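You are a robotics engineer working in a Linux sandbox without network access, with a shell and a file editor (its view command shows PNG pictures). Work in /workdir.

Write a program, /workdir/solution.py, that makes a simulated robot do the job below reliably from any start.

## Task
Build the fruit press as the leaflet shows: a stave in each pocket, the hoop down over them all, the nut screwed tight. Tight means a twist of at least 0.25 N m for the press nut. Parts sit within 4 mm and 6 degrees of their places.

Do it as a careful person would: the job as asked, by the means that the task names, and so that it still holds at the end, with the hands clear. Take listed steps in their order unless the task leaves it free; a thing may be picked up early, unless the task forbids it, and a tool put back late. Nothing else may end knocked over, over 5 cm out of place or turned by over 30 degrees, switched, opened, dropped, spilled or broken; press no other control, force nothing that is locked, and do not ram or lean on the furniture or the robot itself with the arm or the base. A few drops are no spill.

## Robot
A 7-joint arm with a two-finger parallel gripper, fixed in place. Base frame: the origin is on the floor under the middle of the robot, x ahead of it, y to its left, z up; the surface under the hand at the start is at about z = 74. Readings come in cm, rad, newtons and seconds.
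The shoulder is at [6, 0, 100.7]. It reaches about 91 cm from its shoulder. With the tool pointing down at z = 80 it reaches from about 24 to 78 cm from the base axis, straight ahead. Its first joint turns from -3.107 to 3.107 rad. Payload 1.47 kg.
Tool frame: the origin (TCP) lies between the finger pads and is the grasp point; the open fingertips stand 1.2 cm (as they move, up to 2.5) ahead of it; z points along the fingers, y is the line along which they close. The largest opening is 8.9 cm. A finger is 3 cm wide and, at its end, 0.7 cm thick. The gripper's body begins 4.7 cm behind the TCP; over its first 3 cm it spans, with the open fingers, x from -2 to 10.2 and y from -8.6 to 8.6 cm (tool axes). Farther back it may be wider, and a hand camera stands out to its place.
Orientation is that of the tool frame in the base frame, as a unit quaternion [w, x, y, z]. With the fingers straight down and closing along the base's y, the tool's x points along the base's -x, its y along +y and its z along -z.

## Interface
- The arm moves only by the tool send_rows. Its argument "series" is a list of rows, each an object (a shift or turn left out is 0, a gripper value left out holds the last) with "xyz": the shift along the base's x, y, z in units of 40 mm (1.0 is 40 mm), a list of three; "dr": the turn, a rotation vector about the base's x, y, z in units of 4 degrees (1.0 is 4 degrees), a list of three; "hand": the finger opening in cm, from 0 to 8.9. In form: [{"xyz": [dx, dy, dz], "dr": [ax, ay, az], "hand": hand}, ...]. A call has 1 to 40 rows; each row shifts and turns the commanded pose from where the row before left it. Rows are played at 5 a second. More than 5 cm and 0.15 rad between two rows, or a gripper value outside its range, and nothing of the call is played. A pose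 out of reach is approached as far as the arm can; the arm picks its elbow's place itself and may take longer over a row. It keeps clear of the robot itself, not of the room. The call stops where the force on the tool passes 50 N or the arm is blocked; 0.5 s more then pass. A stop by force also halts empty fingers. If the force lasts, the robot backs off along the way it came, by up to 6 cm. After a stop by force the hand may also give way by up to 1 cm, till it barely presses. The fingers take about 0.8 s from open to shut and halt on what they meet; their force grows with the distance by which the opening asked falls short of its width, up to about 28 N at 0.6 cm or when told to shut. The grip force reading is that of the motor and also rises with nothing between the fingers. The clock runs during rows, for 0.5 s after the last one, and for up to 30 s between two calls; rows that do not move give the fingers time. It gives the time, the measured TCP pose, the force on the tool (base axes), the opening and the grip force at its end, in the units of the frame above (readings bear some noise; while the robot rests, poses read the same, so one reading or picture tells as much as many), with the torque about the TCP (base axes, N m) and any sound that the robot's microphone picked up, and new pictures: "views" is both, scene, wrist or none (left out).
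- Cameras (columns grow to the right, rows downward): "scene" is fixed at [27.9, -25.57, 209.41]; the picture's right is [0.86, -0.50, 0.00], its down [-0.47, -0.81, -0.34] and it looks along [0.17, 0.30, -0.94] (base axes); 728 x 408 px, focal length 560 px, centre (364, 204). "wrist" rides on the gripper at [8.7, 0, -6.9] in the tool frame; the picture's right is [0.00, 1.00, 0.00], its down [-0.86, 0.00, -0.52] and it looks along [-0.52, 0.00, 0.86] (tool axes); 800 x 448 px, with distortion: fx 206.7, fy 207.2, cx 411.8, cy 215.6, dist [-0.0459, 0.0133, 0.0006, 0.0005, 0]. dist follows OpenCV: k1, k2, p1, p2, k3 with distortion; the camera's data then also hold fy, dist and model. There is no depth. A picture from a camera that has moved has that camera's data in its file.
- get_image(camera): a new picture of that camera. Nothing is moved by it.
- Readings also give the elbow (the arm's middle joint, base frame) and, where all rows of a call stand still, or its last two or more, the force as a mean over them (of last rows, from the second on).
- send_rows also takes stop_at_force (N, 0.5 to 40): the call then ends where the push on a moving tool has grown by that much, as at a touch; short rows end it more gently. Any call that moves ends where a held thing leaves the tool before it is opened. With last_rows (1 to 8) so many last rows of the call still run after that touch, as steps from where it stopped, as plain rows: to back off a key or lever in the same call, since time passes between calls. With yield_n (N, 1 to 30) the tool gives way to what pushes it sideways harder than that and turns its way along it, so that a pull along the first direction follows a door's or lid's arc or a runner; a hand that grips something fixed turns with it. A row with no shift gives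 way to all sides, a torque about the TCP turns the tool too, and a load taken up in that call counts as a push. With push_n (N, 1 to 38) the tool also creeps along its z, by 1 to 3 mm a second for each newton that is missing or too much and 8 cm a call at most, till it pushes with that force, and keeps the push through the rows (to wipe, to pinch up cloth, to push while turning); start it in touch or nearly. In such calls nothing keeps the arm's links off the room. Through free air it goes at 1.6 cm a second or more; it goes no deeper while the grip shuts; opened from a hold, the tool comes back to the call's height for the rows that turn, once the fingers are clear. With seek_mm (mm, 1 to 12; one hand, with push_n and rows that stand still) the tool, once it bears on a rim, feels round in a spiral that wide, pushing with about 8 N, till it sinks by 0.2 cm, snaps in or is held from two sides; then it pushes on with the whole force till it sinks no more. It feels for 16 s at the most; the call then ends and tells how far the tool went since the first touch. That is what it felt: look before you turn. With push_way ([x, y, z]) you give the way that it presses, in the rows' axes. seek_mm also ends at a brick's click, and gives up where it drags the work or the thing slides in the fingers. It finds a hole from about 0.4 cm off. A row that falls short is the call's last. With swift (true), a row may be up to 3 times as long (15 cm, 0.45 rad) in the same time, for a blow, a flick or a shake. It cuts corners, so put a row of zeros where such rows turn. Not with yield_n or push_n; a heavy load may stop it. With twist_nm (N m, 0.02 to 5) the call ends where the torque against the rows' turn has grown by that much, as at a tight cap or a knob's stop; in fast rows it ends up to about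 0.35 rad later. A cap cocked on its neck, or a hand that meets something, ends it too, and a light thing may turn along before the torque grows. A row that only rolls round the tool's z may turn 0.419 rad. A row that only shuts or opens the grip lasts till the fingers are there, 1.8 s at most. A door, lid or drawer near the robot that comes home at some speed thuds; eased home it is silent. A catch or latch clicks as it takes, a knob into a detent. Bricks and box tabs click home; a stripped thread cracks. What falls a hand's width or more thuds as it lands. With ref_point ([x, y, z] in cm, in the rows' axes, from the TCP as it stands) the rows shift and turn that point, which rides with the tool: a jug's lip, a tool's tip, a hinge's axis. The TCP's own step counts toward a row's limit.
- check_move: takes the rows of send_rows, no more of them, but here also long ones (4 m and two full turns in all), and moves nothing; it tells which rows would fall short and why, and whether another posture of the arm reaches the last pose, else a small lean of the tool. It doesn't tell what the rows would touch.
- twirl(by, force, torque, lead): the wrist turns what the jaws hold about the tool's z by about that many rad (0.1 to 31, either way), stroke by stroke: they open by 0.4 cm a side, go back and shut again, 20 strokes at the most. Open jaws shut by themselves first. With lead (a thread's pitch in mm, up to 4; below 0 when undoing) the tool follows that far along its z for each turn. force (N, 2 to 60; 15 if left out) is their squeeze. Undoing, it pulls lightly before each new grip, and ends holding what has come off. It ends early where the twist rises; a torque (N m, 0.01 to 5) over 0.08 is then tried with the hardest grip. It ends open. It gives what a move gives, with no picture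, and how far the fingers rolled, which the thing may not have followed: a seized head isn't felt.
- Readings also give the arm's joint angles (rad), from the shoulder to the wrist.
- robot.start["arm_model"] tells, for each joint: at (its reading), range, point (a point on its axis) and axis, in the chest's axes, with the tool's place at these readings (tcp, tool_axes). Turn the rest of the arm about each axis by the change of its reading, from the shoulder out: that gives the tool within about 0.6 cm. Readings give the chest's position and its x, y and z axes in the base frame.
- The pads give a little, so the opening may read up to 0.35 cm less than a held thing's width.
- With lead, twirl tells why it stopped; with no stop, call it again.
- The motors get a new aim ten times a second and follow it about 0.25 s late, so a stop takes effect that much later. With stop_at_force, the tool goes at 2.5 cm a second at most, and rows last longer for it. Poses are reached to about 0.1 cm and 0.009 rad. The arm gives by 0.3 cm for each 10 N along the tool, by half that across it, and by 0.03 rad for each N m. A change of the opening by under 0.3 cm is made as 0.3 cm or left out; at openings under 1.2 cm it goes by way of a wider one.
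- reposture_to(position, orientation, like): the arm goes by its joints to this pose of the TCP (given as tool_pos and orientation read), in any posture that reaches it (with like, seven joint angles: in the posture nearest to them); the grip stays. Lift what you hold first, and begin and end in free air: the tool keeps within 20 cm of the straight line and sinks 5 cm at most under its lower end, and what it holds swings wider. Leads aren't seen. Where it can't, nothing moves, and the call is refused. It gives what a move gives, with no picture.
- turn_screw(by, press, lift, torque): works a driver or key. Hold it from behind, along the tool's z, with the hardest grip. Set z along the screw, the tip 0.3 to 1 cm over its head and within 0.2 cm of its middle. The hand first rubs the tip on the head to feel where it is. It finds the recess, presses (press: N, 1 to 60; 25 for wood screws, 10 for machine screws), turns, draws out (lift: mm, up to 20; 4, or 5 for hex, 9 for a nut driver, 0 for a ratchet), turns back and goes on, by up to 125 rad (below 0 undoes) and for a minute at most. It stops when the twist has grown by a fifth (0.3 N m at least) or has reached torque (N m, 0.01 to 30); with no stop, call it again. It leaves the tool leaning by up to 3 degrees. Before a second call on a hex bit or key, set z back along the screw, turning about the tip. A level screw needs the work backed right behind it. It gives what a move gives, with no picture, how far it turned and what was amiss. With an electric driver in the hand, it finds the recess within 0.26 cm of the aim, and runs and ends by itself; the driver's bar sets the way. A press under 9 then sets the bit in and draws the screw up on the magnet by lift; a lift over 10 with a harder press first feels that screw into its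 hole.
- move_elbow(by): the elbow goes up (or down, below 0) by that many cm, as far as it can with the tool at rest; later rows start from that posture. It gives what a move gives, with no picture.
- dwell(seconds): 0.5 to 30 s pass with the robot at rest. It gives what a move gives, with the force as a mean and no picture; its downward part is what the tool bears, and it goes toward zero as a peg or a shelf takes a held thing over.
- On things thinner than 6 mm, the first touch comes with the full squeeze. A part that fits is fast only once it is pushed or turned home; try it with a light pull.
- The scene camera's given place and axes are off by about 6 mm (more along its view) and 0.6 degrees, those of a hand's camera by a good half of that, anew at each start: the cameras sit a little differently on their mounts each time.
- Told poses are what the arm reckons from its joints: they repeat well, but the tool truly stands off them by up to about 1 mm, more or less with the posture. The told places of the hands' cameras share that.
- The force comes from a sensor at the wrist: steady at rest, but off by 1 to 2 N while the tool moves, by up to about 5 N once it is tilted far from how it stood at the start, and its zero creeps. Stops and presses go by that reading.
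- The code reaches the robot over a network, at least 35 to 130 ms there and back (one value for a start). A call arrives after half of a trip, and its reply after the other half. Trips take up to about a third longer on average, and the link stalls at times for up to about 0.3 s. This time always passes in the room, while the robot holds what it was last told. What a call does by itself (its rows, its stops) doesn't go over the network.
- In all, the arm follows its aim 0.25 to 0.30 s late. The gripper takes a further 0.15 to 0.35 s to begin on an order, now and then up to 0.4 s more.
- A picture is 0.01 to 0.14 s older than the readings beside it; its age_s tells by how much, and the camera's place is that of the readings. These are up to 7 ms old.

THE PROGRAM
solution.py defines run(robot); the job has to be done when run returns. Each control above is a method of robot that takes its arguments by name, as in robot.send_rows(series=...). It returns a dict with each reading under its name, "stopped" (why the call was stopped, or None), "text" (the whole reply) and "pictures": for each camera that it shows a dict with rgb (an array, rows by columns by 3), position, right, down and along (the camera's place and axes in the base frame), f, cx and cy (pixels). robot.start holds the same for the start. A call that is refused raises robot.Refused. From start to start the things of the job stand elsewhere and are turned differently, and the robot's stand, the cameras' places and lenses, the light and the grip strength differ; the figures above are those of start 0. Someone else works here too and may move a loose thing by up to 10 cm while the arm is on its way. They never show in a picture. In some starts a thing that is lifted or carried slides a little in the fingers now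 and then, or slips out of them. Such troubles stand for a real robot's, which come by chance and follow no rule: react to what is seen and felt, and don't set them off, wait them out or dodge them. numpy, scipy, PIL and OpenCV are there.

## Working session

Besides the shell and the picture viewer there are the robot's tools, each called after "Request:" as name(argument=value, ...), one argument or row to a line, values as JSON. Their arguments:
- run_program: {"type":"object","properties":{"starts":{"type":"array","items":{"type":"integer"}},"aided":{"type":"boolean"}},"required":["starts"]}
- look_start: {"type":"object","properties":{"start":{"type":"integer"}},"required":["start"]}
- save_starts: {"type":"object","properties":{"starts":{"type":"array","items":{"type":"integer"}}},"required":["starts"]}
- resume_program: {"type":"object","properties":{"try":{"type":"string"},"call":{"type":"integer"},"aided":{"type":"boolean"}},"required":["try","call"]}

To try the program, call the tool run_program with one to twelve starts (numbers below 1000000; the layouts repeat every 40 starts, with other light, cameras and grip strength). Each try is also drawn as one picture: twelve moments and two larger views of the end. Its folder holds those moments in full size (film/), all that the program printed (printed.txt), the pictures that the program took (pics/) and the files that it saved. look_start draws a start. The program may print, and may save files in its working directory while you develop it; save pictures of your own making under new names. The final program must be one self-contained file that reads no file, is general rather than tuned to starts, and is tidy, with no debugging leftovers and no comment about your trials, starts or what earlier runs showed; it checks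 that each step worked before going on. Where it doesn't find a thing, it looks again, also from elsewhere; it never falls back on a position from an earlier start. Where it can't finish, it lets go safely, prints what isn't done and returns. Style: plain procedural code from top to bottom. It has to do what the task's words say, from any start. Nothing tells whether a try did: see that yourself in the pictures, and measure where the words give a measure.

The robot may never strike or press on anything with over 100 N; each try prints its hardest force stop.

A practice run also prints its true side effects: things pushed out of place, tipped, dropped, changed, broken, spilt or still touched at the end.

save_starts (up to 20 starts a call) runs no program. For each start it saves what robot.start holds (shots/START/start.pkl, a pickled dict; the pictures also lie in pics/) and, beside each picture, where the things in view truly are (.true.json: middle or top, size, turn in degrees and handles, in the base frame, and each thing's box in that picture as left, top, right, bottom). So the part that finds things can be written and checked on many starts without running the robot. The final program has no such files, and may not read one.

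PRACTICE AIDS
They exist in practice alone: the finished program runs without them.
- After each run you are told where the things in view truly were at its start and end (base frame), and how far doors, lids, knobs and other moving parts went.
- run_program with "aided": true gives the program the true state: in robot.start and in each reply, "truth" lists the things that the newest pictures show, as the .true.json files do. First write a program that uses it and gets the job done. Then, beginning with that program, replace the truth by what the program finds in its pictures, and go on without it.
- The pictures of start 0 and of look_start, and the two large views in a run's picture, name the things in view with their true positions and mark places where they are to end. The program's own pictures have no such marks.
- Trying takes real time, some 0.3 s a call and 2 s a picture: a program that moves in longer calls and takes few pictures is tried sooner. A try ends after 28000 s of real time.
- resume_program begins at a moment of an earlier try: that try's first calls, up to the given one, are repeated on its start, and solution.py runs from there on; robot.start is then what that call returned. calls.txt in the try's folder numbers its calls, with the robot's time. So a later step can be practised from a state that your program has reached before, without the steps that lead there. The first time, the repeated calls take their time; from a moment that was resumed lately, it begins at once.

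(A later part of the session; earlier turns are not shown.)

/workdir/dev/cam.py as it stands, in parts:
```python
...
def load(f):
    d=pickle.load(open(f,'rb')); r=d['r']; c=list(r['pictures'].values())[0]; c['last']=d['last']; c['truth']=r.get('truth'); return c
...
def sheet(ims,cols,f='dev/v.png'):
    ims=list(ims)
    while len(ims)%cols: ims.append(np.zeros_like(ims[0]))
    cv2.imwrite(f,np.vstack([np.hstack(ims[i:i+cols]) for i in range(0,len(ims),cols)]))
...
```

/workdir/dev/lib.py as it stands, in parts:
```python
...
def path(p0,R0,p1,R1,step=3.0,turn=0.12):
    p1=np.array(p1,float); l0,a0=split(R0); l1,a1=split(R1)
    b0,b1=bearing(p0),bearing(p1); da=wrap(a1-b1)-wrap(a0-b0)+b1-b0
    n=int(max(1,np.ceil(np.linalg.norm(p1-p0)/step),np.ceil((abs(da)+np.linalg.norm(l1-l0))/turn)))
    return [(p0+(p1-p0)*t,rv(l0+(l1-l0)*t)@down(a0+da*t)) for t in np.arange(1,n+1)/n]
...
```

View /workdir/dev/v.png

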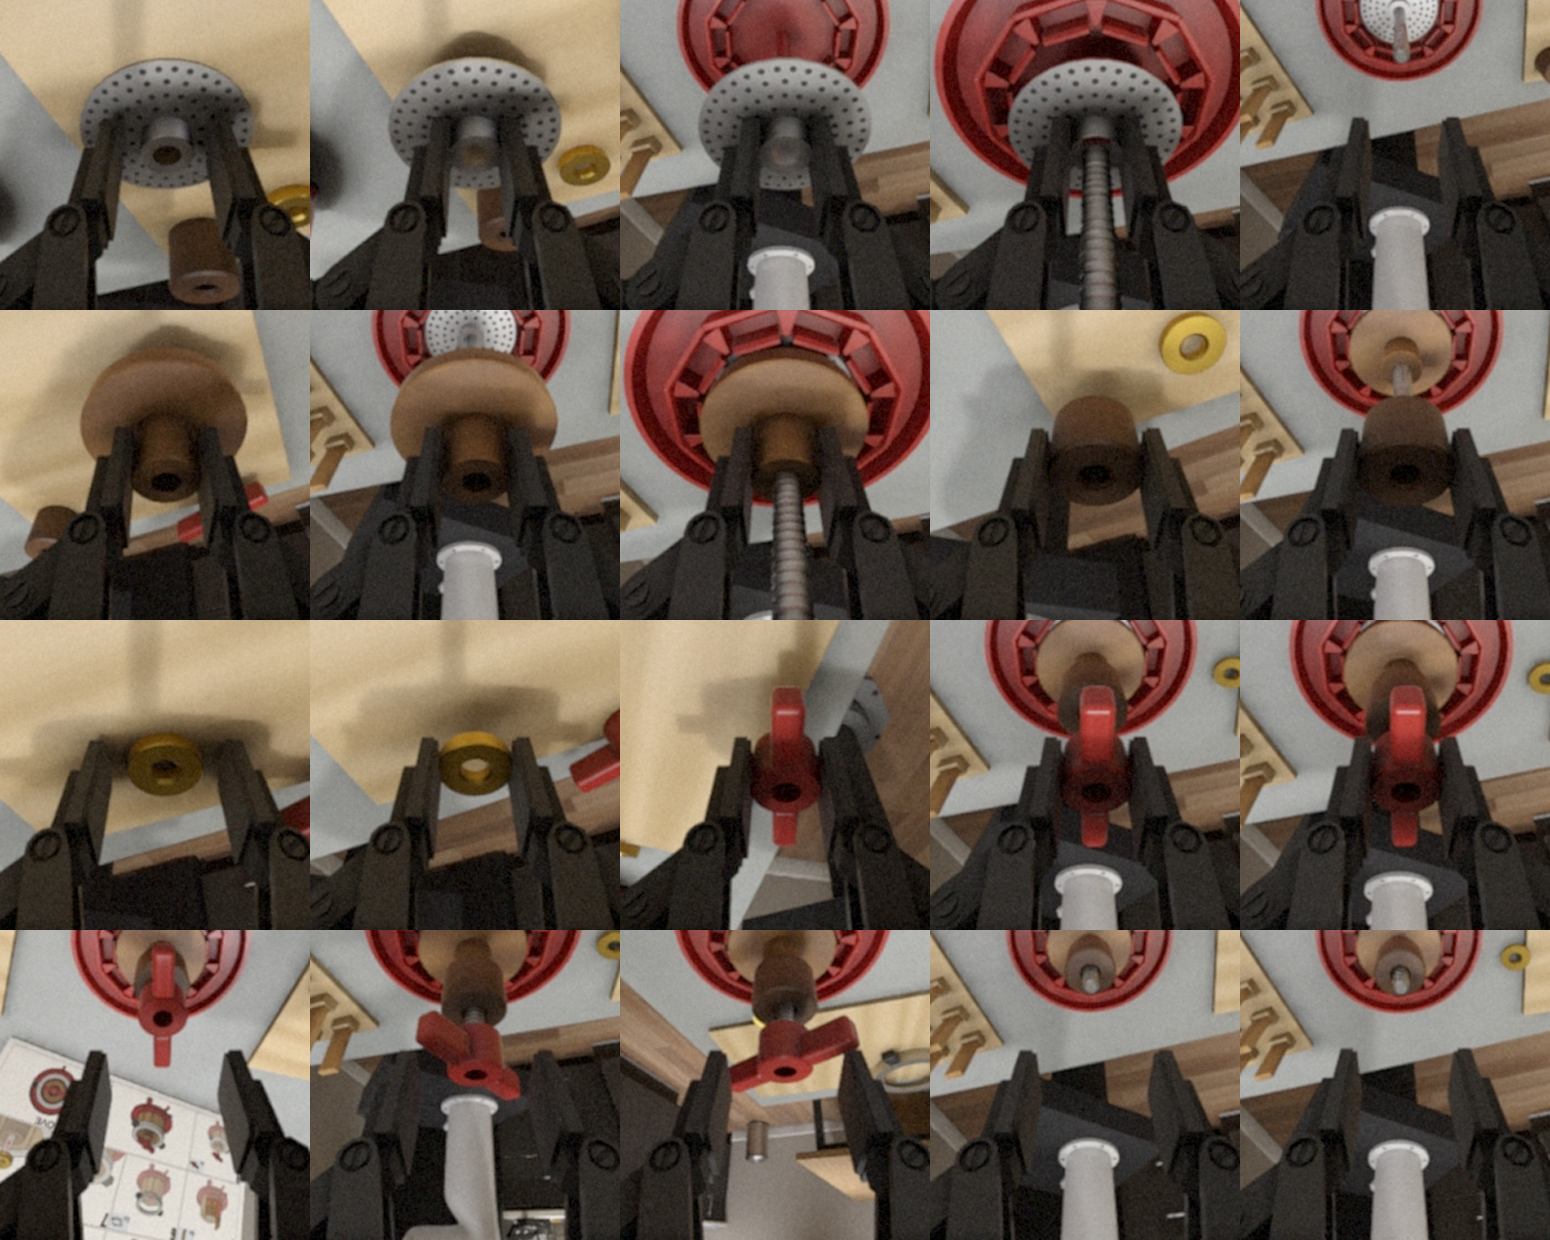

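```bash
cd /workdir; ls; ls dev runs; cat dev/lib.py
```

```text
dev
pics
runs
shots
solution.py
start0
dev:
ba.py
base.py
cal4.npy
cam.py
kin.py
lib.py
mot.py
sheet0.png
sheet1.png
sheet2.png
sheet3.png
sheet4.png
tab.py
v.png
v2.png

runs:
002_start1
004_start4
005_start4
006_start4
007_start4
008_start4
009_start4
import numpy as np, cv2, pickle, time
from scipy.spatial.transform import Rotation as Rot

class S: pass
def quatR(q): return Rot.from_quat([q[1],q[2],q[3],q[0]]).as_matrix()
def Rquat(R):
    q=Rot.from_matrix(R).as_quat(); return [float(q[3]),float(q[0]),float(q[1]),float(q[2])]
def Rz(a): return Rot.from_rotvec([0,0,a]).as_matrix()
def down(az,tilt=0.0):
    "tool x points along azimuth az; tilt>0 leans the fingers toward -x"
    x=np.array([np.cos(az),np.sin(az),0]); z=np.array([0,0,-1.]); y=np.cross(z,x)
    return np.c_[x,y,z]@Rot.from_rotvec([0,-tilt,0]).as_matrix()
def upd(r):
    S.r=r; S.p=np.array(r['tool_pos'],float); S.R=quatR(r['orientation']); return r
def rows_to(p0,R0,p,R,step=4.0,ang=0.13):
    d=p-p0; rv=Rot.from_matrix(R@R0.T).as_rotvec()
    n=int(max(1,np.ceil(np.linalg.norm(d)/step),np.ceil(np.linalg.norm(rv)/ang)))
    return [dict(xyz=(d/n/4).tolist(),dr=(np.degrees(rv)/n/4).tolist()) for _ in range(n)]
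def go(p,R=None,hand=None,step=4.0,**kw):
    R=S.R if R is None else R
    rows=rows_to(S.p,S.R,np.array(p,float),R,step)
    if hand is not None: rows[0]['hand']=hand
    while rows:
        r=upd(S.robot.send_rows(series=rows[:40],**kw)); rows=rows[40:]
    print('go',np.round(p,2),'->',S.p,'err',np.round(np.degrees(Rot.from_matrix(S.R@R.T).as_rotvec()),2),r['stopped'],r['force'],r['joint angles'],r['time_s'])
    return r
S.n=0
def snap(tag,cam='wrist'):
    r=S.robot.get_image(camera=cam)
    pickle.dump(dict(r=r,last=S.r),open(f'{S.n:03d}_{tag}.pkl','wb')); S.n+=1
    return r
def truth(name,r=None):
    return [t for t in (r or S.robot.start)['truth'] if t['name']==name]
CAM=np.array([8.7,0,-6.9]); ALONG=np.array([-0.5147,0,0.8574])
def look(target,dist,az,tilt,**kw):
    R=down(az,tilt); p=np.array(target)-R@ALONG*dist-R@CAM
    return go(p,R,**kw)
class Arm: pass
def arm_setup(start):
    m=start['arm_model']; C=np.array(start['chest axes'],float).T; o=np.array(start['chest position'],float)
    Arm.at=np.array(m['at']); Arm.range=np.array(m['range'])
    Arm.point=np.array(m['point'])@C.T+o; a=np.array(m['axis'])@C.T; Arm.axis=a/np.linalg.norm(a,axis=1)[:,None]
    Arm.tcp=C@np.array(m['tcp'])+o; Arm.R=C@Rot.from_matrix(np.array(m['tool_axes']).T).as_matrix()
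def fk(q,full=False):
    R=np.eye(3); t=np.zeros(3); P=[]; A=[]
    Q=Rot.from_rotvec(Arm.axis*(np.asarray(q)-Arm.at)[:,None]).as_matrix()
    for i in range(7):
        P.append(R@Arm.point[i]+t); A.append(R@Arm.axis[i])
        t=t+R@(Arm.point[i]-Q[i]@Arm.point[i]); R=R@Q[i]
    p=R@Arm.tcp+t
    if full: return p,R@Arm.R,np.array(P),np.array(A)
    return p,R@Arm.R
def ik(p,R,q=None):
    if q is None:
        az=np.arctan2(p[1],p[0]-6); 
        q=np.array([az,0.3,0,1.6,0,1.2,(az-np.arctan2(R[1,0],R[0,0])+np.pi)%(2*np.pi)-np.pi])
    q=np.array(q,float)
    for it in range(80):
        p1,R1,P,A=fk(q,True)
        e=np.r_[p-p1,20*Rot.from_matrix(R@R1.T).as_rotvec()]
        if np.linalg.norm(e)<0.01 and it>8: break
        J=np.vstack([np.cross(A,p1-P).T,20*A.T])
        Ji=J.T@np.linalg.inv(J@J.T+1.0*np.eye(6))
        g=np.zeros(7); g[2]=-0.5*q[2]
        d=Ji@e+(g-np.linalg.pinv(J)@(J@g))*(it<30)
        q=np.clip(q+d/max(1,np.abs(d).max()/0.3),Arm.range[:,0]+0.03,Arm.range[:,1]-0.03)
    return q,np.linalg.norm(e)
def repo(p,R):
    q,e=ik(np.array(p,float),R)
    r=upd(S.robot.reposture_to(position=[float(x) for x in p],orientation=Rquat(R),like=q.tolist()))
    print('repo',np.round(p,2),round(e,2),q.round(2),'->',S.p,'err',np.round(np.degrees(Rot.from_matrix(S.R@R.T).as_rotvec()),2),r['stopped'],r['joint angles'],r['time_s'])
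    return r
def wrap(a): return (a+np.pi)%(2*np.pi)-np.pi
def bearing(p): return np.arctan2(p[1],p[0]-6)
def rv(v): return Rot.from_rotvec(v).as_matrix()
def logm(R): return Rot.from_matrix(R).as_rotvec()
def split(R):
    z=R[:,2]; a=np.cross([0,0,-1.],z); s=np.linalg.norm(a); lean=a/s*np.arctan2(s,-z[2]) if s>1e-9 else np.zeros(3)
    x=rv(-lean)@R[:,0]; return lean,np.arctan2(x[1],x[0])
def sync(): S.cp=S.p.copy(); S.cR=S.R.copy()
def play(poses,hand=None,**kw):
    rows=[];p,R=S.cp,S.cR
    for p1,R1 in poses:
        rows.append(dict(xyz=((p1-p)/4).tolist(),dr=(np.degrees(logm(R1@R.T))/4).tolist())); p,R=p1,R1
    if hand is not None: rows[0]['hand']=hand
    for i in range(0,len(rows),40):
        r=upd(S.robot.send_rows(series=rows[i:i+40],**kw))
        if r['stopped']: 
            sync(); return r
    S.cp,S.cR=np.array(p,float),R
    if np.linalg.norm(S.cp-S.p)>0.8: print('SHORT',S.cp,S.p); sync()
    return r
def path(p0,R0,p1,R1,step=3.0,turn=0.12):
    p1=np.array(p1,float); l0,a0=split(R0); l1,a1=split(R1)
    b0,b1=bearing(p0),bearing(p1); da=wrap(a1-b1)-wrap(a0-b0)+b1-b0
    n=int(max(1,np.ceil(np.linalg.norm(p1-p0)/step),np.ceil((abs(da)+np.linalg.norm(l1-l0))/turn)))
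    return [(p0+(p1-p0)*t,rv(l0+(l1-l0)*t)@down(a0+da*t)) for t in np.arange(1,n+1)/n]
def move(*way,step=3.0,**kw):
    poses=[];p,R=S.cp,S.cR
    for p1,R1 in way:
        R1=R if R1 is None else R1
        poses+=path(p,R,p1,R1,step); p,R=poses[-1]
    return play(poses,**kw)
def grip(w,n=1): return play([(S.cp,S.cR)]*n,hand=w)
def show(tag):
    r=S.r; print(tag,r['tool_pos'],np.round(np.degrees(logm(S.R@S.cR.T)),2),'F',np.round(S.R.T@r['force'],1),'T',np.round(S.R.T@r['wrist_torque'],3),r['gripper_width'],r['grip_force'],(r['stopped'] or '')[:50],r['time_s'],[l for l in r['text'].split('\n') if 'sound' in l or 'heard' in l])
def tr(name,r=None):
    print('   T',[(t['centre'],t['yaw'],t['tilt']) for t in (r or S.r)['truth'] if t['name']==name])
def tip(w): return np.sqrt(5.5**2-(w/2-0.894)**2)-3.0
def vec(a,z=0): return np.array([np.cos(a),np.sin(a),z])
UP=np.array([0,0,1.])
```

```bash
cd /workdir; cat dev/cam.py; cat dev/tab.py; cat solution.py | tail -80; cat shots/4/pics/*wrist*.true.json | head -c 3000
```

```text
import numpy as np, cv2, pickle
def load(f):
    d=pickle.load(open(f,'rb')); r=d['r']; c=list(r['pictures'].values())[0]; c['last']=d['last']; c['truth']=r.get('truth'); return c
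def KD(c):
    return np.array([[c['f'],0,c['cx']],[0,c.get('fy',c['f']),c['cy']],[0,0,1]]), np.array(c.get('dist',np.zeros(5)),float)
def axes(c): return np.array([c['right'],c['down'],c['along']],float)
def ray(c,uv):
    K,D=KD(c); n=cv2.undistortPointsIter(np.array(uv,float).reshape(-1,1,2),K,D,None,None,(3,50,1e-9)).reshape(-1,2)
    d=np.c_[n,np.ones(len(n))]@axes(c); return d/np.linalg.norm(d,axis=1)[:,None]
def onz(c,uv,z):
    d=ray(c,uv); p=np.array(c['position']); return p+d*((z-p[2])/d[:,2])[:,None]
def proj(c,P):
    K,D=KD(c); q=(np.array(P,float).reshape(-1,3)-c['position'])@axes(c).T
    x=q[:,0]/q[:,2]; y=q[:,1]/q[:,2]; r=x*x+y*y; k=1+D[0]*r+D[1]*r*r+D[4]*r**3
    xd=x*k+2*D[2]*x*y+D[3]*(r+2*x*x); yd=y*k+D[2]*(r+2*y*y)+2*D[3]*x*y
    return np.c_[K[0,0]*xd+K[0,2],K[1,1]*yd+K[1,2]]
def tri(obs):
    A=np.zeros((3,3)); b=np.zeros(3)
    for c,uv in obs:
        d=ray(c,uv)[0]; M=np.eye(3)-np.outer(d,d); A+=M; b+=M@np.array(c['position'])
    return np.linalg.solve(A,b)
def crop(c,P,half,size=500,gain=1.0):
    u=proj(c,P)[0]; d=np.dot(np.array(P)-c['position'],c['along']); h=half*c['f']/d; s=size/(2*h)
    M=np.array([[s,0,size/2-s*u[0]],[0,s,size/2-s*u[1]]])
    im=cv2.warpAffine(np.ascontiguousarray(c['rgb'][:,:,::-1]),M,(size,size),flags=cv2.INTER_CUBIC)
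    if gain!=1: im=(255*(im/255.)**(1/gain)).astype(np.uint8)
    return im,M
def sheet(ims,cols,f='dev/v.png'):
    ims=list(ims)
    while len(ims)%cols: ims.append(np.zeros_like(ims[0]))
    cv2.imwrite(f,np.vstack([np.hstack(ims[i:i+cols]) for i in range(0,len(ims),cols)]))
from scipy.spatial.transform import Rotation as Rot
def corr(c,x):
    d=dict(c); A=axes(c); A=Rot.from_matrix(A).as_matrix(); d['position']=np.array(c['position'])+x[:3]@A; A=Rot.from_rotvec(x[3:6]).as_matrix()@A
    d['right'],d['down'],d['along']=A
    return d
def plane(c,o,u,v,half,n):
    g=(np.arange(n)-(n-1)/2)*2*half/n
    P=np.array(o)+g[None,:,None]*np.array(u)-g[:,None,None]*np.array(v)
    uv=proj(c,P.reshape(-1,3)).reshape(n,n,2).astype(np.float32)
    return cv2.remap(np.ascontiguousarray(c['rgb'][:,:,::-1]),uv[...,0],uv[...,1],cv2.INTER_CUBIC)
def grid(im,half,step=1.0):
    im=im.copy(); n=len(im)
    for k in range(-int(half/step),int(half/step)+1):
        x=int(round((n-1)/2+k*step*n/2/half))
        for m in range(-int(half/step),int(half/step)+1):
            y=int(round((n-1)/2+m*step*n/2/half)); cv2.circle(im,(x,y),2 if k==m==0 else 1,(0,255,255),-1)
    return im
import json,pickle,numpy as np,cv2
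for s in range(40):
    d=pickle.load(open(f'shots/{s}/start.pkl','rb'))
    T={}
    st=set()
    for c in ('scene','wrist'):
        for t in json.load(open(f'shots/{s}/pics/000_{c}.true.json'))['things']:
            if t['name']=='stave': st.add((tuple(t['centre']),tuple(t['size']),t['yaw']))
            else: T[t['name']]=t
    print(s,'tool',d['tool_pos'],d['orientation'],'chest',d['chest position'],'J',d['joint angles'],'cam',d['pictures']['scene']['position'],d['pictures']['scene']['f'],d['pictures']['wrist']['f'])
    st=sorted(st)
    print('    staves',len(st),np.mean([x[0] for x in st],0).round(1),set(x[1] for x in st),set(x[2] for x in st))
    for k,t in T.items(): print('   ',k,t['centre'],t['size'],t['yaw'],t['tilt'],t['foot_top_z'])
for g in range(5):
    ims=[cv2.imread(f'shots/{s}/pics/000_scene.png') for s in range(g*8,g*8+8)]
    for i,im in enumerate(ims): cv2.putText(im,str(g*8+i),(5,30),0,1,(0,255,255),2)
    cv2.imwrite(f'dev/sheet{g}.png',np.vstack([np.hstack(ims[i:i+2]) for i in range(0,8,2)]))
        az=np.arctan2(p[1],p[0]-6); 
        q=np.array([az,0.3,0,1.6,0,1.2,(az-np.arctan2(R[1,0],R[0,0])+np.pi)%(2*np.pi)-np.pi])
    q=np.array(q,float)
    for it in range(80):
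        p1,R1,P,A=fk(q,True)
        e=np.r_[p-p1,20*Rot.from_matrix(R@R1.T).as_rotvec()]
        if np.linalg.norm(e)<0.01 and it>8: break
        J=np.vstack([np.cross(A,p1-P).T,20*A.T])
        Ji=J.T@np.linalg.inv(J@J.T+1.0*np.eye(6))
        g=np.zeros(7); g[2]=-0.5*q[2]
        d=Ji@e+(g-np.linalg.pinv(J)@(J@g))*(it<30)
        q=np.clip(q+d/max(1,np.abs(d).max()/0.3),Arm.range[:,0]+0.03,Arm.range[:,1]-0.03)
    return q,np.linalg.norm(e)
def repo(p,R):
    q,e=ik(np.array(p,float),R)
    r=upd(S.robot.reposture_to(position=[float(x) for x in p],orientation=Rquat(R),like=q.tolist()))
    print('repo',np.round(p,2),round(e,2),q.round(2),'->',S.p,'err',np.round(np.degrees(Rot.from_matrix(S.R@R.T).as_rotvec()),2),r['stopped'],r['joint angles'],r['time_s'])
    return r
def wrap(a): return (a+np.pi)%(2*np.pi)-np.pi
def bearing(p): return np.arctan2(p[1],p[0]-6)
def rv(v): return Rot.from_rotvec(v).as_matrix()
def logm(R): return Rot.from_matrix(R).as_rotvec()
def split(R):
    z=R[:,2]; a=np.cross([0,0,-1.],z); s=np.linalg.norm(a); lean=a/s*np.arctan2(s,-z[2]) if s>1e-9 else np.zeros(3)
    x=rv(-lean)@R[:,0]; return lean,np.arctan2(x[1],x[0])
def sync(): S.cp=S.p.copy(); S.cR=S.R.copy()
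def play(poses,hand=None,**kw):
    rows=[];p,R=S.cp,S.cR
    for p1,R1 in poses:
        rows.append(dict(xyz=((p1-p)/4).tolist(),dr=(np.degrees(logm(R1@R.T))/4).tolist())); p,R=p1,R1
    if hand is not None: rows[0]['hand']=hand
    for i in range(0,len(rows),40):
        r=upd(S.robot.send_rows(series=rows[i:i+40],**kw))
        if r['stopped']: 
            sync(); return r
    S.cp,S.cR=np.array(p,float),R
    if np.linalg.norm(S.cp-S.p)>0.8: print('SHORT',S.cp,S.p); sync()
    return r
def path(p0,R0,p1,R1,step=3.0,turn=0.12):
    p1=np.array(p1,float); l0,a0=split(R0); l1,a1=split(R1)
    b0,b1=bearing(p0),bearing(p1); da=wrap(a1-b1)-wrap(a0-b0)+b1-b0
    n=int(max(1,np.ceil(np.linalg.norm(p1-p0)/step),np.ceil((abs(da)+np.linalg.norm(l1-l0))/turn)))
    return [(p0+(p1-p0)*t,rv(l0+(l1-l0)*t)@down(a0+da*t)) for t in np.arange(1,n+1)/n]
def move(*way,step=3.0,**kw):
    poses=[];p,R=S.cp,S.cR
    for p1,R1 in way:
        R1=R if R1 is None else R1
        poses+=path(p,R,p1,R1,step); p,R=poses[-1]
    return play(poses,**kw)
def grip(w,n=1): return play([(S.cp,S.cR)]*n,hand=w)
def show(tag):
    r=S.r; print(tag,r['tool_pos'],np.round(np.degrees(logm(S.R@S.cR.T)),2),'F',np.round(S.R.T@r['force'],1),'T',np.round(S.R.T@r['wrist_torque'],3),r['gripper_width'],r['grip_force'],(r['stopped'] or '')[:50],r['time_s'],[l for l in r['text'].split('\n') if 'sound' in l or 'heard' in l])
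def tr(name,r=None):
    print('   T',[(t['centre'],t['yaw'],t['tilt']) for t in (r or S.r)['truth'] if t['name']==name])
def tip(w): return np.sqrt(5.5**2-(w/2-0.894)**2)-3.0
def vec(a,z=0): return np.array([np.cos(a),np.sin(a),z])
UP=np.array([0,0,1.])
def run(robot):
    S.robot=robot; upd(robot.start); arm_setup(robot.start)
    pan=np.array([48.285,23.336,0]); yaw=np.radians(154.18)
    repo([38,22,103],down(0.5)); sync()
    for name,c,ztip,w,seat,az in (('strainer disc',(59.1,7.1),75.4,2.4,77.4,0.3),('pressing plate',(67.8,-2.6),77.4,3.0,78.8,0.3),('spacer block',(51.1,2.2),76.7,4.2,83,0.3),('thrust washer',(56,-1.7),75.1,3.4,86.2,0.3),('press nut',(58.4,-10.4),75.6,3.0,87,np.radians(-30))):
        print(name)
        c=np.array([*c,0]); R=down(az); z=ztip+tip(w); hang=z-75
        move((S.cp*[1,1,0]+UP*99,None),(c+UP*99,R),(c+UP*(z+4),R),hand=w+1.6); move((c+UP*z,R),step=1); snap('at'); grip(0); show('grip')
        move((c+UP*(z+3),R),step=1); show('lift'); snap('lift')
        R=down(0.5)
        move((c+UP*99,None),(pan+UP*99,R),(pan+UP*(89.2+hang),R)); show('hover'); snap('hover')
        for k in range(3):
            r=move((pan+UP*(seat+hang-0.3),R),step=0.3,stop_at_force=6); show('down'); print('   bottom',S.p[2]-hang)
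            if not r['stopped'] or S.p[2]-hang<seat+0.2: break
        snap('down')
        if name=='press nut': break
        grip(w+0.8); print(S.r['text'].split('\n')[-1]); move((pan+UP*99,R)); snap('after'); tr(name); tr('press pan')
    for k in range(4):
        r=upd(robot.send_rows(series=[dict(dr=[0,0,-3],xyz=[0,0,0])]*3,push_n=5,twist_nm=0.3)); sync(); show('turn'); tr(name)
    grip(5); move((pan+UP*97,None)); snap('after'); tr(name)
    for da in (0,1.5): 
        look(pan+UP*86,17,0.5+da,0.3); snap('side')
    tr(name)
{"time_s": 0.0, "things": [{"name": "press pan", "centre": [48.6, 24.1, 81.3], "size": [17.4, 19.0, 14.6], "yaw": 154.0, "tilt": 0, "foot_top_z": [74.0, 88.5], "box": [458, 155, 545, 234]}, {"name": "stave", "centre": [17.2, 39.0, 78.8], "size": [1.0, 2.6, 7.6], "yaw": 48.0, "tilt": 0, "foot_top_z": [75.0, 82.6], "box": [647, -41, 728, 0]}, {"name": "stave", "centre": [20.1, 42.4, 78.8], "size": [1.0, 2.6, 7.6], "yaw": 48.0, "tilt": 0, "foot_top_z": [75.0, 82.6], "box": [657, -26, 758, 29]}, {"name": "stave", "centre": [23.1, 45.8, 78.8], "size": [1.0, 2.6, 7.6], "yaw": 48.0, "tilt": 0, "foot_top_z": [75.0, 82.6], "box": [667, 14, 759, 55]}, {"name": "stave", "centre": [22.0, 34.8, 78.8], "size": [1.0, 2.6, 7.6], "yaw": 48.0, "tilt": 0, "foot_top_z": [75.0, 82.6], "box": [598, 8, 664, 46]}, {"name": "stave", "centre": [24.9, 38.2, 78.8], "size": [1.0, 2.6, 7.6], "yaw": 48.0, "tilt": 0, "foot_top_z": [75.0, 82.6], "box": [610, 42, 674, 70]}, {"name": "stave", "centre": [27.9, 41.5, 78.8], "size": [1.0, 2.6, 7.6], "yaw": 48.0, "tilt": 0, "foot_top_z": [75.0, 82.6], "box": [621, 71, 683, 91]}, {"name": "stave", "centre": [26.7, 30.5, 78.8], "size": [1.0, 2.6, 7.6], "yaw": 48.0, "tilt": 0, "foot_top_z": [75.0, 82.6], "box": [558, 59, 607, 83]}, {"name":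 "stave", "centre": [29.7, 33.9, 78.8], "size": [1.0, 2.6, 7.6], "yaw": 48.0, "tilt": 0, "foot_top_z": [75.0, 82.6], "box": [572, 86, 620, 105]}, {"name": "stave", "centre": [32.7, 37.3, 78.8], "size": [1.0, 2.6, 7.6], "yaw": 48.0, "tilt": 0, "foot_top_z": [75.0, 82.6], "box": [584, 107, 632, 127]}, {"name": "stave", "centre": [30.9, 44.9, 78.8], "size": [1.0, 2.6, 7.6], "yaw": 48.0, "tilt": 0, "foot_top_z": [75.0, 82.6], "box": [631, 95, 692, 114]}, {"name": "basket hoop", "centre": [80.7, 6.8, 75.9], "size": [16.8, 12.7, 1.8], "yaw": -20.0, "tilt": 0, "foot_top_z": [75.0, 76.8], "box": [396, 272, 439, 312]}, {"name": "strainer disc", "centre": [59.1, 7.1, 75.7], "size": [8.2, 8.2, 1.4], "yaw": 123.0, "tilt": 0, "foot_top_z": [75.0, 76.4], "box": [403, 218, 436, 246]}, {"name": "pressing plate", "centre": [67.8, -2.6, 77.1], "size": [8.4, 8.4, 4.2], "yaw": -50.0, "tilt": 0, "foot_top_z": [75.0, 79.2], "box": [365, 247, 398, 275]}, {"name": "spacer block", "centre": [51.1, 2.2, 76.6], "size": [4.2, 4.2, 3.2], "yaw": -50.0, "tilt": 0, "foot_top_z": [75.0, 78.2], "box": [387, 195, 407, 218]}, {"name": "thrust washer", "centre": [56.0, -1.7, 75.4], "size": [3.4, 3.4, 0.8], "yaw": -30.0, "tilt": 0, "foot_top_z": [75.0, 75.8], "box": [375, 216, 389, 229]}]}
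```

View /workdir/start0/pics/000_scene.png

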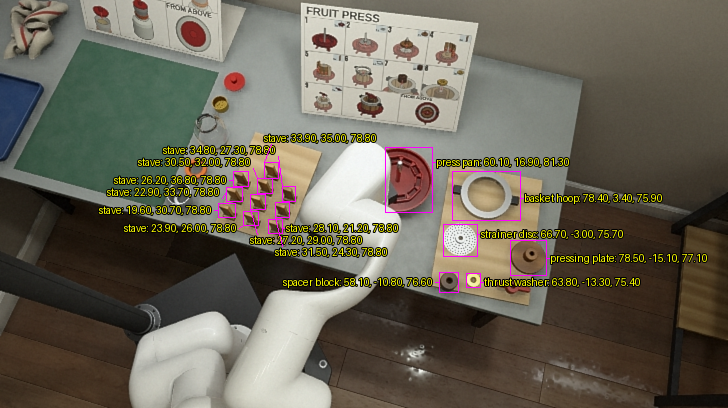

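View /workdir/start0/pics/000_wrist.png

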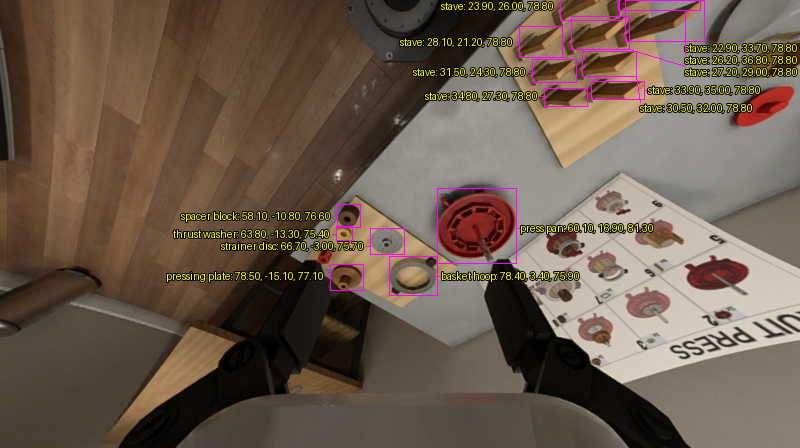

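```bash
cd /workdir; ls runs/006_start4 | head -80; cat > /tmp/a.py <<'E'
import sys; sys.path.insert(0,'dev')
from cam import *
import glob
fs=sorted(glob.glob('runs/006_start4/*.pkl'))
ims=[]
for i in (0,3,8,14,23,26,50,55):
    c=load(fs[i]); im=np.ascontiguousarray(c['rgb'][:,:,::-1]); cv2.putText(im,str(i),(5,30),0,1,(0,255,255),2); ims.append(im); print(i,c['last']['tool_pos'],np.round(c['position'],1),np.round(c['along'],2))
sheet(ims,2)
E
python3 /tmp/a.py; python3 dev/tab.py | head -60
```

```text
000_pan.pkl
001_pan.pkl
002_pan.pkl
003_pan.pkl
004_pan.pkl
005_pan.pkl
006_pan.pkl
007_pan.pkl
008_pan.pkl
009_pan.pkl
010_pan.pkl
011_pan.pkl
012_pan.pkl
013_pan.pkl
014_panlow.pkl
015_panlow.pkl
016_pan.pkl
017_panlow.pkl
018_panlow.pkl
019_pan.pkl
020_panlow.pkl
021_panlow.pkl
022_panside.pkl
023_staves.pkl
024_staves.pkl
025_staves.pkl
026_staves.pkl
027_staves.pkl
028_staves.pkl
029_staves.pkl
030_strainer.pkl
031_strainer.pkl
032_strainer.pkl
033_strainer.pkl
034_strainer.pkl
035_pressing.pkl
036_pressing.pkl
037_pressing.pkl
038_pressing.pkl
039_pressing.pkl
040_spacer.pkl
041_spacer.pkl
042_spacer.pkl
043_spacer.pkl
044_spacer.pkl
045_thrust.pkl
046_thrust.pkl
047_thrust.pkl
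048_thrust.pkl
049_thrust.pkl
050_nut.pkl
051_nut.pkl
052_nut.pkl
053_nut.pkl
054_nut.pkl
055_basket.pkl
056_basket.pkl
057_basket.pkl
058_basket.pkl
059_basket.pkl
calls.txt
film
film.png
pics
printed.txt
solution.py
0 [44.89, 21.49, 97.63] [ 48.4  23.2 108.1] [-0. -0. -1.]
3 [48.46, 27.02, 91.66] [49.1 35.6 98.6] [-0.03 -0.52 -0.85]
8 [51.92, 23.4, 91.67] [60.7 23.3 98.6] [-0.52 -0.   -0.85]
14 [48.27, 23.34, 85.45] [53.  15.9 92.3] [-0.28  0.43 -0.86]
23 [22.97, 35.92, 93.41] [ 25.6  38.6 103.9] [-0. -0. -1.]
26 [25.44, 39.38, 87.3] [25.  47.9 94.2] [ 0.03 -0.52 -0.86]
50 [55.62, -9.81, 82.1] [ 59.4 -10.7  92.6] [ 0.  0. -1.]
55 [76.84, 6.43, 85.54] [80.8  6.6 95.9] [-0.  0. -1.]
0 tool [43.0, 2.85, 109.27] [-0.001, 0.0, 1.0, 0.0] chest [-0.0, 0.0, 100.7] J [1.405, -0.742, -0.885, 1.998, -0.552, 1.655, -2.522] cam [ 27.9  -25.57 209.41] 560.5 206.7
    staves 10 [27.9 29.6 78.8] {(1.0, 2.6, 7.6)} {42.0}
    press pan [60.1, 16.9, 81.3] [17.4, 19.0, 14.6] -39.0 0 [74.0, 88.5]
    basket hoop [78.4, 3.4, 75.9] [16.8, 12.7, 1.8] -41.0 0 [75.0, 76.8]
    strainer disc [66.7, -3.0, 75.7] [8.2, 8.2, 1.4] -41.0 0 [75.0, 76.4]
    pressing plate [78.5, -15.1, 77.1] [8.4, 8.4, 4.2] 139.0 0 [75.0, 79.2]
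    spacer block [58.1, -10.8, 76.6] [4.2, 4.2, 3.2] -163.0 0 [75.0, 78.2]
    thrust washer [63.8, -13.3, 75.4] [3.4, 3.4, 0.8] -41.0 0 [75.0, 75.8]
1 tool [7.69, 43.79, 109.47] [0.0, 0.0, 1.0, 0.0] chest [-0.0, -0.01, 100.7] J [1.518, -0.133, 0.012, 1.819, 0.002, 1.456, -1.611] cam [ 30.01   3.01 179.74] 521.2 206.7
    staves 10 [27.9 42.  78.8] {(1.0, 2.6, 7.6)} {40.0}
    press pan [50.6, 33.6, 81.3] [17.4, 19.0, 14.6] 130.0 0 [74.0, 88.5]
    basket hoop [79.8, 14.6, 75.9] [16.8, 12.7, 1.8] 136.0 0 [75.0, 76.8]
    strainer disc [62.6, 12.7, 75.7] [8.2, 8.2, 1.4] -47.0 0 [75.0, 76.4]
    pressing plate [71.0, 3.8, 77.1] [8.4, 8.4, 4.2] -47.0 0 [75.0, 79.2]
    spacer block [50.2, 10.1, 76.2] [4.2, 4.2, 3.2] 12.0 24 [73.6, 78.9]
    thrust washer [59.6, 3.8, 75.4] [3.4, 3.4, 0.8] 81.0 0 [75.0, 75.8]
2 tool [41.86, 33.14, 104.96] [0.0, 0.0, 1.0, 0.0] chest [-0.0, -0.0, 100.69] J [0.714, 0.03, 0.031, 1.768, -0.002, 1.344, -2.395] cam [ 37.51 -19.17 179.28] 560.5 206.7
    staves 10 [36.5 31.8 78.8] {(1.0, 2.6, 7.6)} {46.0}
    press pan [49.1, 12.7, 81.3] [17.4, 19.0, 14.6] 31.0 0 [74.0, 88.5]
    basket hoop [87.4, -0.9, 75.9] [16.8, 12.7, 1.8] 145.0 0 [75.0, 76.8]
    strainer disc [73.9, 9.5, 75.7] [8.2, 8.2, 1.4] 10.0 0 [75.0, 76.4]
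    pressing plate [77.4, -11.5, 77.1] [8.4, 8.4, 4.2] -46.0 0 [75.0, 79.2]
    spacer block [57.6, -11.4, 76.2] [4.2, 4.2, 3.2] -21.0 24 [73.6, 78.8]
    thrust washer [65.2, -12.8, 75.4] [3.4, 3.4, 0.8] -46.0 0 [75.0, 75.8]
3 tool [43.57, -30.8, 101.6] [0.001, 0.0, 1.0, 0.001] chest [-0.01, 0.01, 100.71] J [-0.625, 0.028, -0.065, 1.868, 0.003, 1.248, 2.452] cam [ 24.94 -28.06 180.66] 432.0 206.7
    staves 10 [44.   7.8 78.8] {(1.0, 2.6, 7.6)} {1.0}
    press pan [40.9, -21.1, 81.3] [17.4, 19.0, 14.6] 50.0 0 [74.0, 88.5]
    basket hoop [54.8, -49.5, 75.9] [16.8, 12.7, 1.8] -90.0 0 [75.0, 76.8]
    strainer disc [42.2, -44.9, 75.7] [8.2, 8.2, 1.4] -90.0 0 [75.0, 76.4]
    pressing plate [41.3, -59.4, 77.1] [8.4, 8.4, 4.2] -105.0 0 [75.0, 79.2]
    spacer block [27.5, -40.9, 76.1] [4.2, 4.2, 3.2] 69.0 18 [73.8, 78.5]
    thrust washer [34.3, -47.7, 75.4] [3.4, 3.4, 0.8] 75.0 0 [75.0, 75.8]
4 tool [38.72, 5.52, 109.37] [-0.001, 0.0, 1.0, 0.0] chest [0.0, 0.01, 100.71] J [1.361, -0.808, -0.75, 2.103, -0.518, 1.677, -2.412] cam [ 31.42   5.78 185.41] 560.5 206.7
    staves 10 [25.5 38.8 78.8] {(1.0, 2.6, 7.6)} {48.0}
    press pan [48.6, 24.1, 81.3] [17.4, 19.0, 14.6] 154.0 0 [74.0, 88.5]
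    basket hoop [80.7, 6.8, 75.9] [16.8, 12.7, 1.8] -20.0 0 [75.0, 76.8]
    strainer disc [59.1, 7.1, 75.7] [8.2, 8.2, 1.4] 123.0 0 [75.0, 76.4]
    pressing plate [67.8, -2.6, 77.1] [8.4, 8.4, 4.2] -50.0 0 [75.0, 79.2]
    spacer block [51.1, 2.2, 76.6] [4.2, 4.2, 3.2] -50.0 0 [75.0, 78.2]
    thrust washer [56.0, -1.7, 75.4] [3.4, 3.4, 0.8] -30.0 0 [75.0, 75.8]
5 tool [25.8, 34.02, 100.99] [0.0, 0.0, 1.0, 0.0] chest [-0.01, -0.02, 100.7] J [1.058, -0.279, -0.012, 2.204, -0.003, 1.215, -2.094] cam [ 59.16 -10.31 182.06] 399.8 206.7
    staves 10 [26.1 40.7 78.8] {(1.0, 2.6, 7.6)} {58.0}
    press pan [46.9, 26.6, 81.3] [17.4, 19.0, 14.6] -136.0 0 [74.0, 88.5]
    basket hoop [83.2, 9.9, 75.9] [16.8, 12.7, 1.8] 141.0 0 [75.0, 76.8]
    strainer disc [61.6, 5.2, 75.7] [8.2, 8.2, 1.4] -45.0 0 [75.0, 76.4]
    pressing plate [72.2, -4.2, 77.1] [8.4, 8.4, 4.2] -171.0 0 [75.0, 79.2]
    spacer block [51.7, 1.1, 76.6] [4.2, 4.2, 3.2] -36.0 0 [75.0, 78.2]
    thrust washer [54.6, -7.5, 75.0] [3.4, 3.4, 0.8] -14.0 23 [73.7, 76.3]
6 tool [36.75, 38.73, 108.75] [0.0, 0.001, 1.0, 0.0] chest [0.02, 0.02, 100.71] J [0.89, 0.058, 0.009, 1.627, 0.0, 1.457, -2.241] cam [ 45.45  -1.35 179.48] 518.5 206.7
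    staves 10 [43.6 37.9 78.8] {(1.0, 2.6, 7.6)} {44.0}
    press pan [58.4, 18.3, 81.3] [17.4, 19.0, 14.6] 31.0 0 [74.0, 88.5]
    basket hoop [91.6, 7.1, 75.9] [16.8, 12.7, 1.8] -43.0 0 [75.0, 76.8]
    strainer disc [79.7, 1.0, 75.7] [8.2, 8.2, 1.4] -43.0 0 [75.0, 76.4]
    pressing plate [88.6, -7.3, 77.1] [8.4, 8.4, 4.2] -43.0 0 [75.0, 79.2]
    spacer block [68.8, -0.1, 76.1] [4.2, 4.2, 3.2] -117.0 18 [73.8, 78.4]
    thrust washer [74.6, -6.3, 75.4] [3.4, 3.4, 0.8] 41.0 0 [75.0, 75.8]
7 tool [48.42, 3.27, 104.84] [0.0, 0.0, 1.0, 0.0] chest [0.01, -0.0, 100.69] J [1.546, -0.632, -1.126, 1.969, -0.564, 1.492, -2.583] cam [-80.97  24.06 192.04] 560.5 206.7
    staves 10 [24.1 37.9 78.8] {(1.0, 2.6, 7.6)} {46.0}
    press pan [46.7, 23.2, 81.3] [17.4, 19.0, 14.6] 7.0 0 [74.0, 88.5]
    basket hoop [72.6, 11.4, 75.9] [16.8, 12.7, 1.8] -40.0 0 [75.0, 76.8]Traceback (most recent call last):
  File "/workdir/dev/tab.py", line 13, in <module>
    for k,t in T.items(): print('   ',k,t['centre'],t['size'],t['yaw'],t['tilt'],t['foot_top_z'])
                          ~~~~~^^^^^^^^^^^^^^^^^^^^^^^^^^^^^^^^^^^^^^^^^^^^^^^^^^^^^^^^^^^^^^^^^^
BrokenPipeError: [Errno 32] Broken pipe
```

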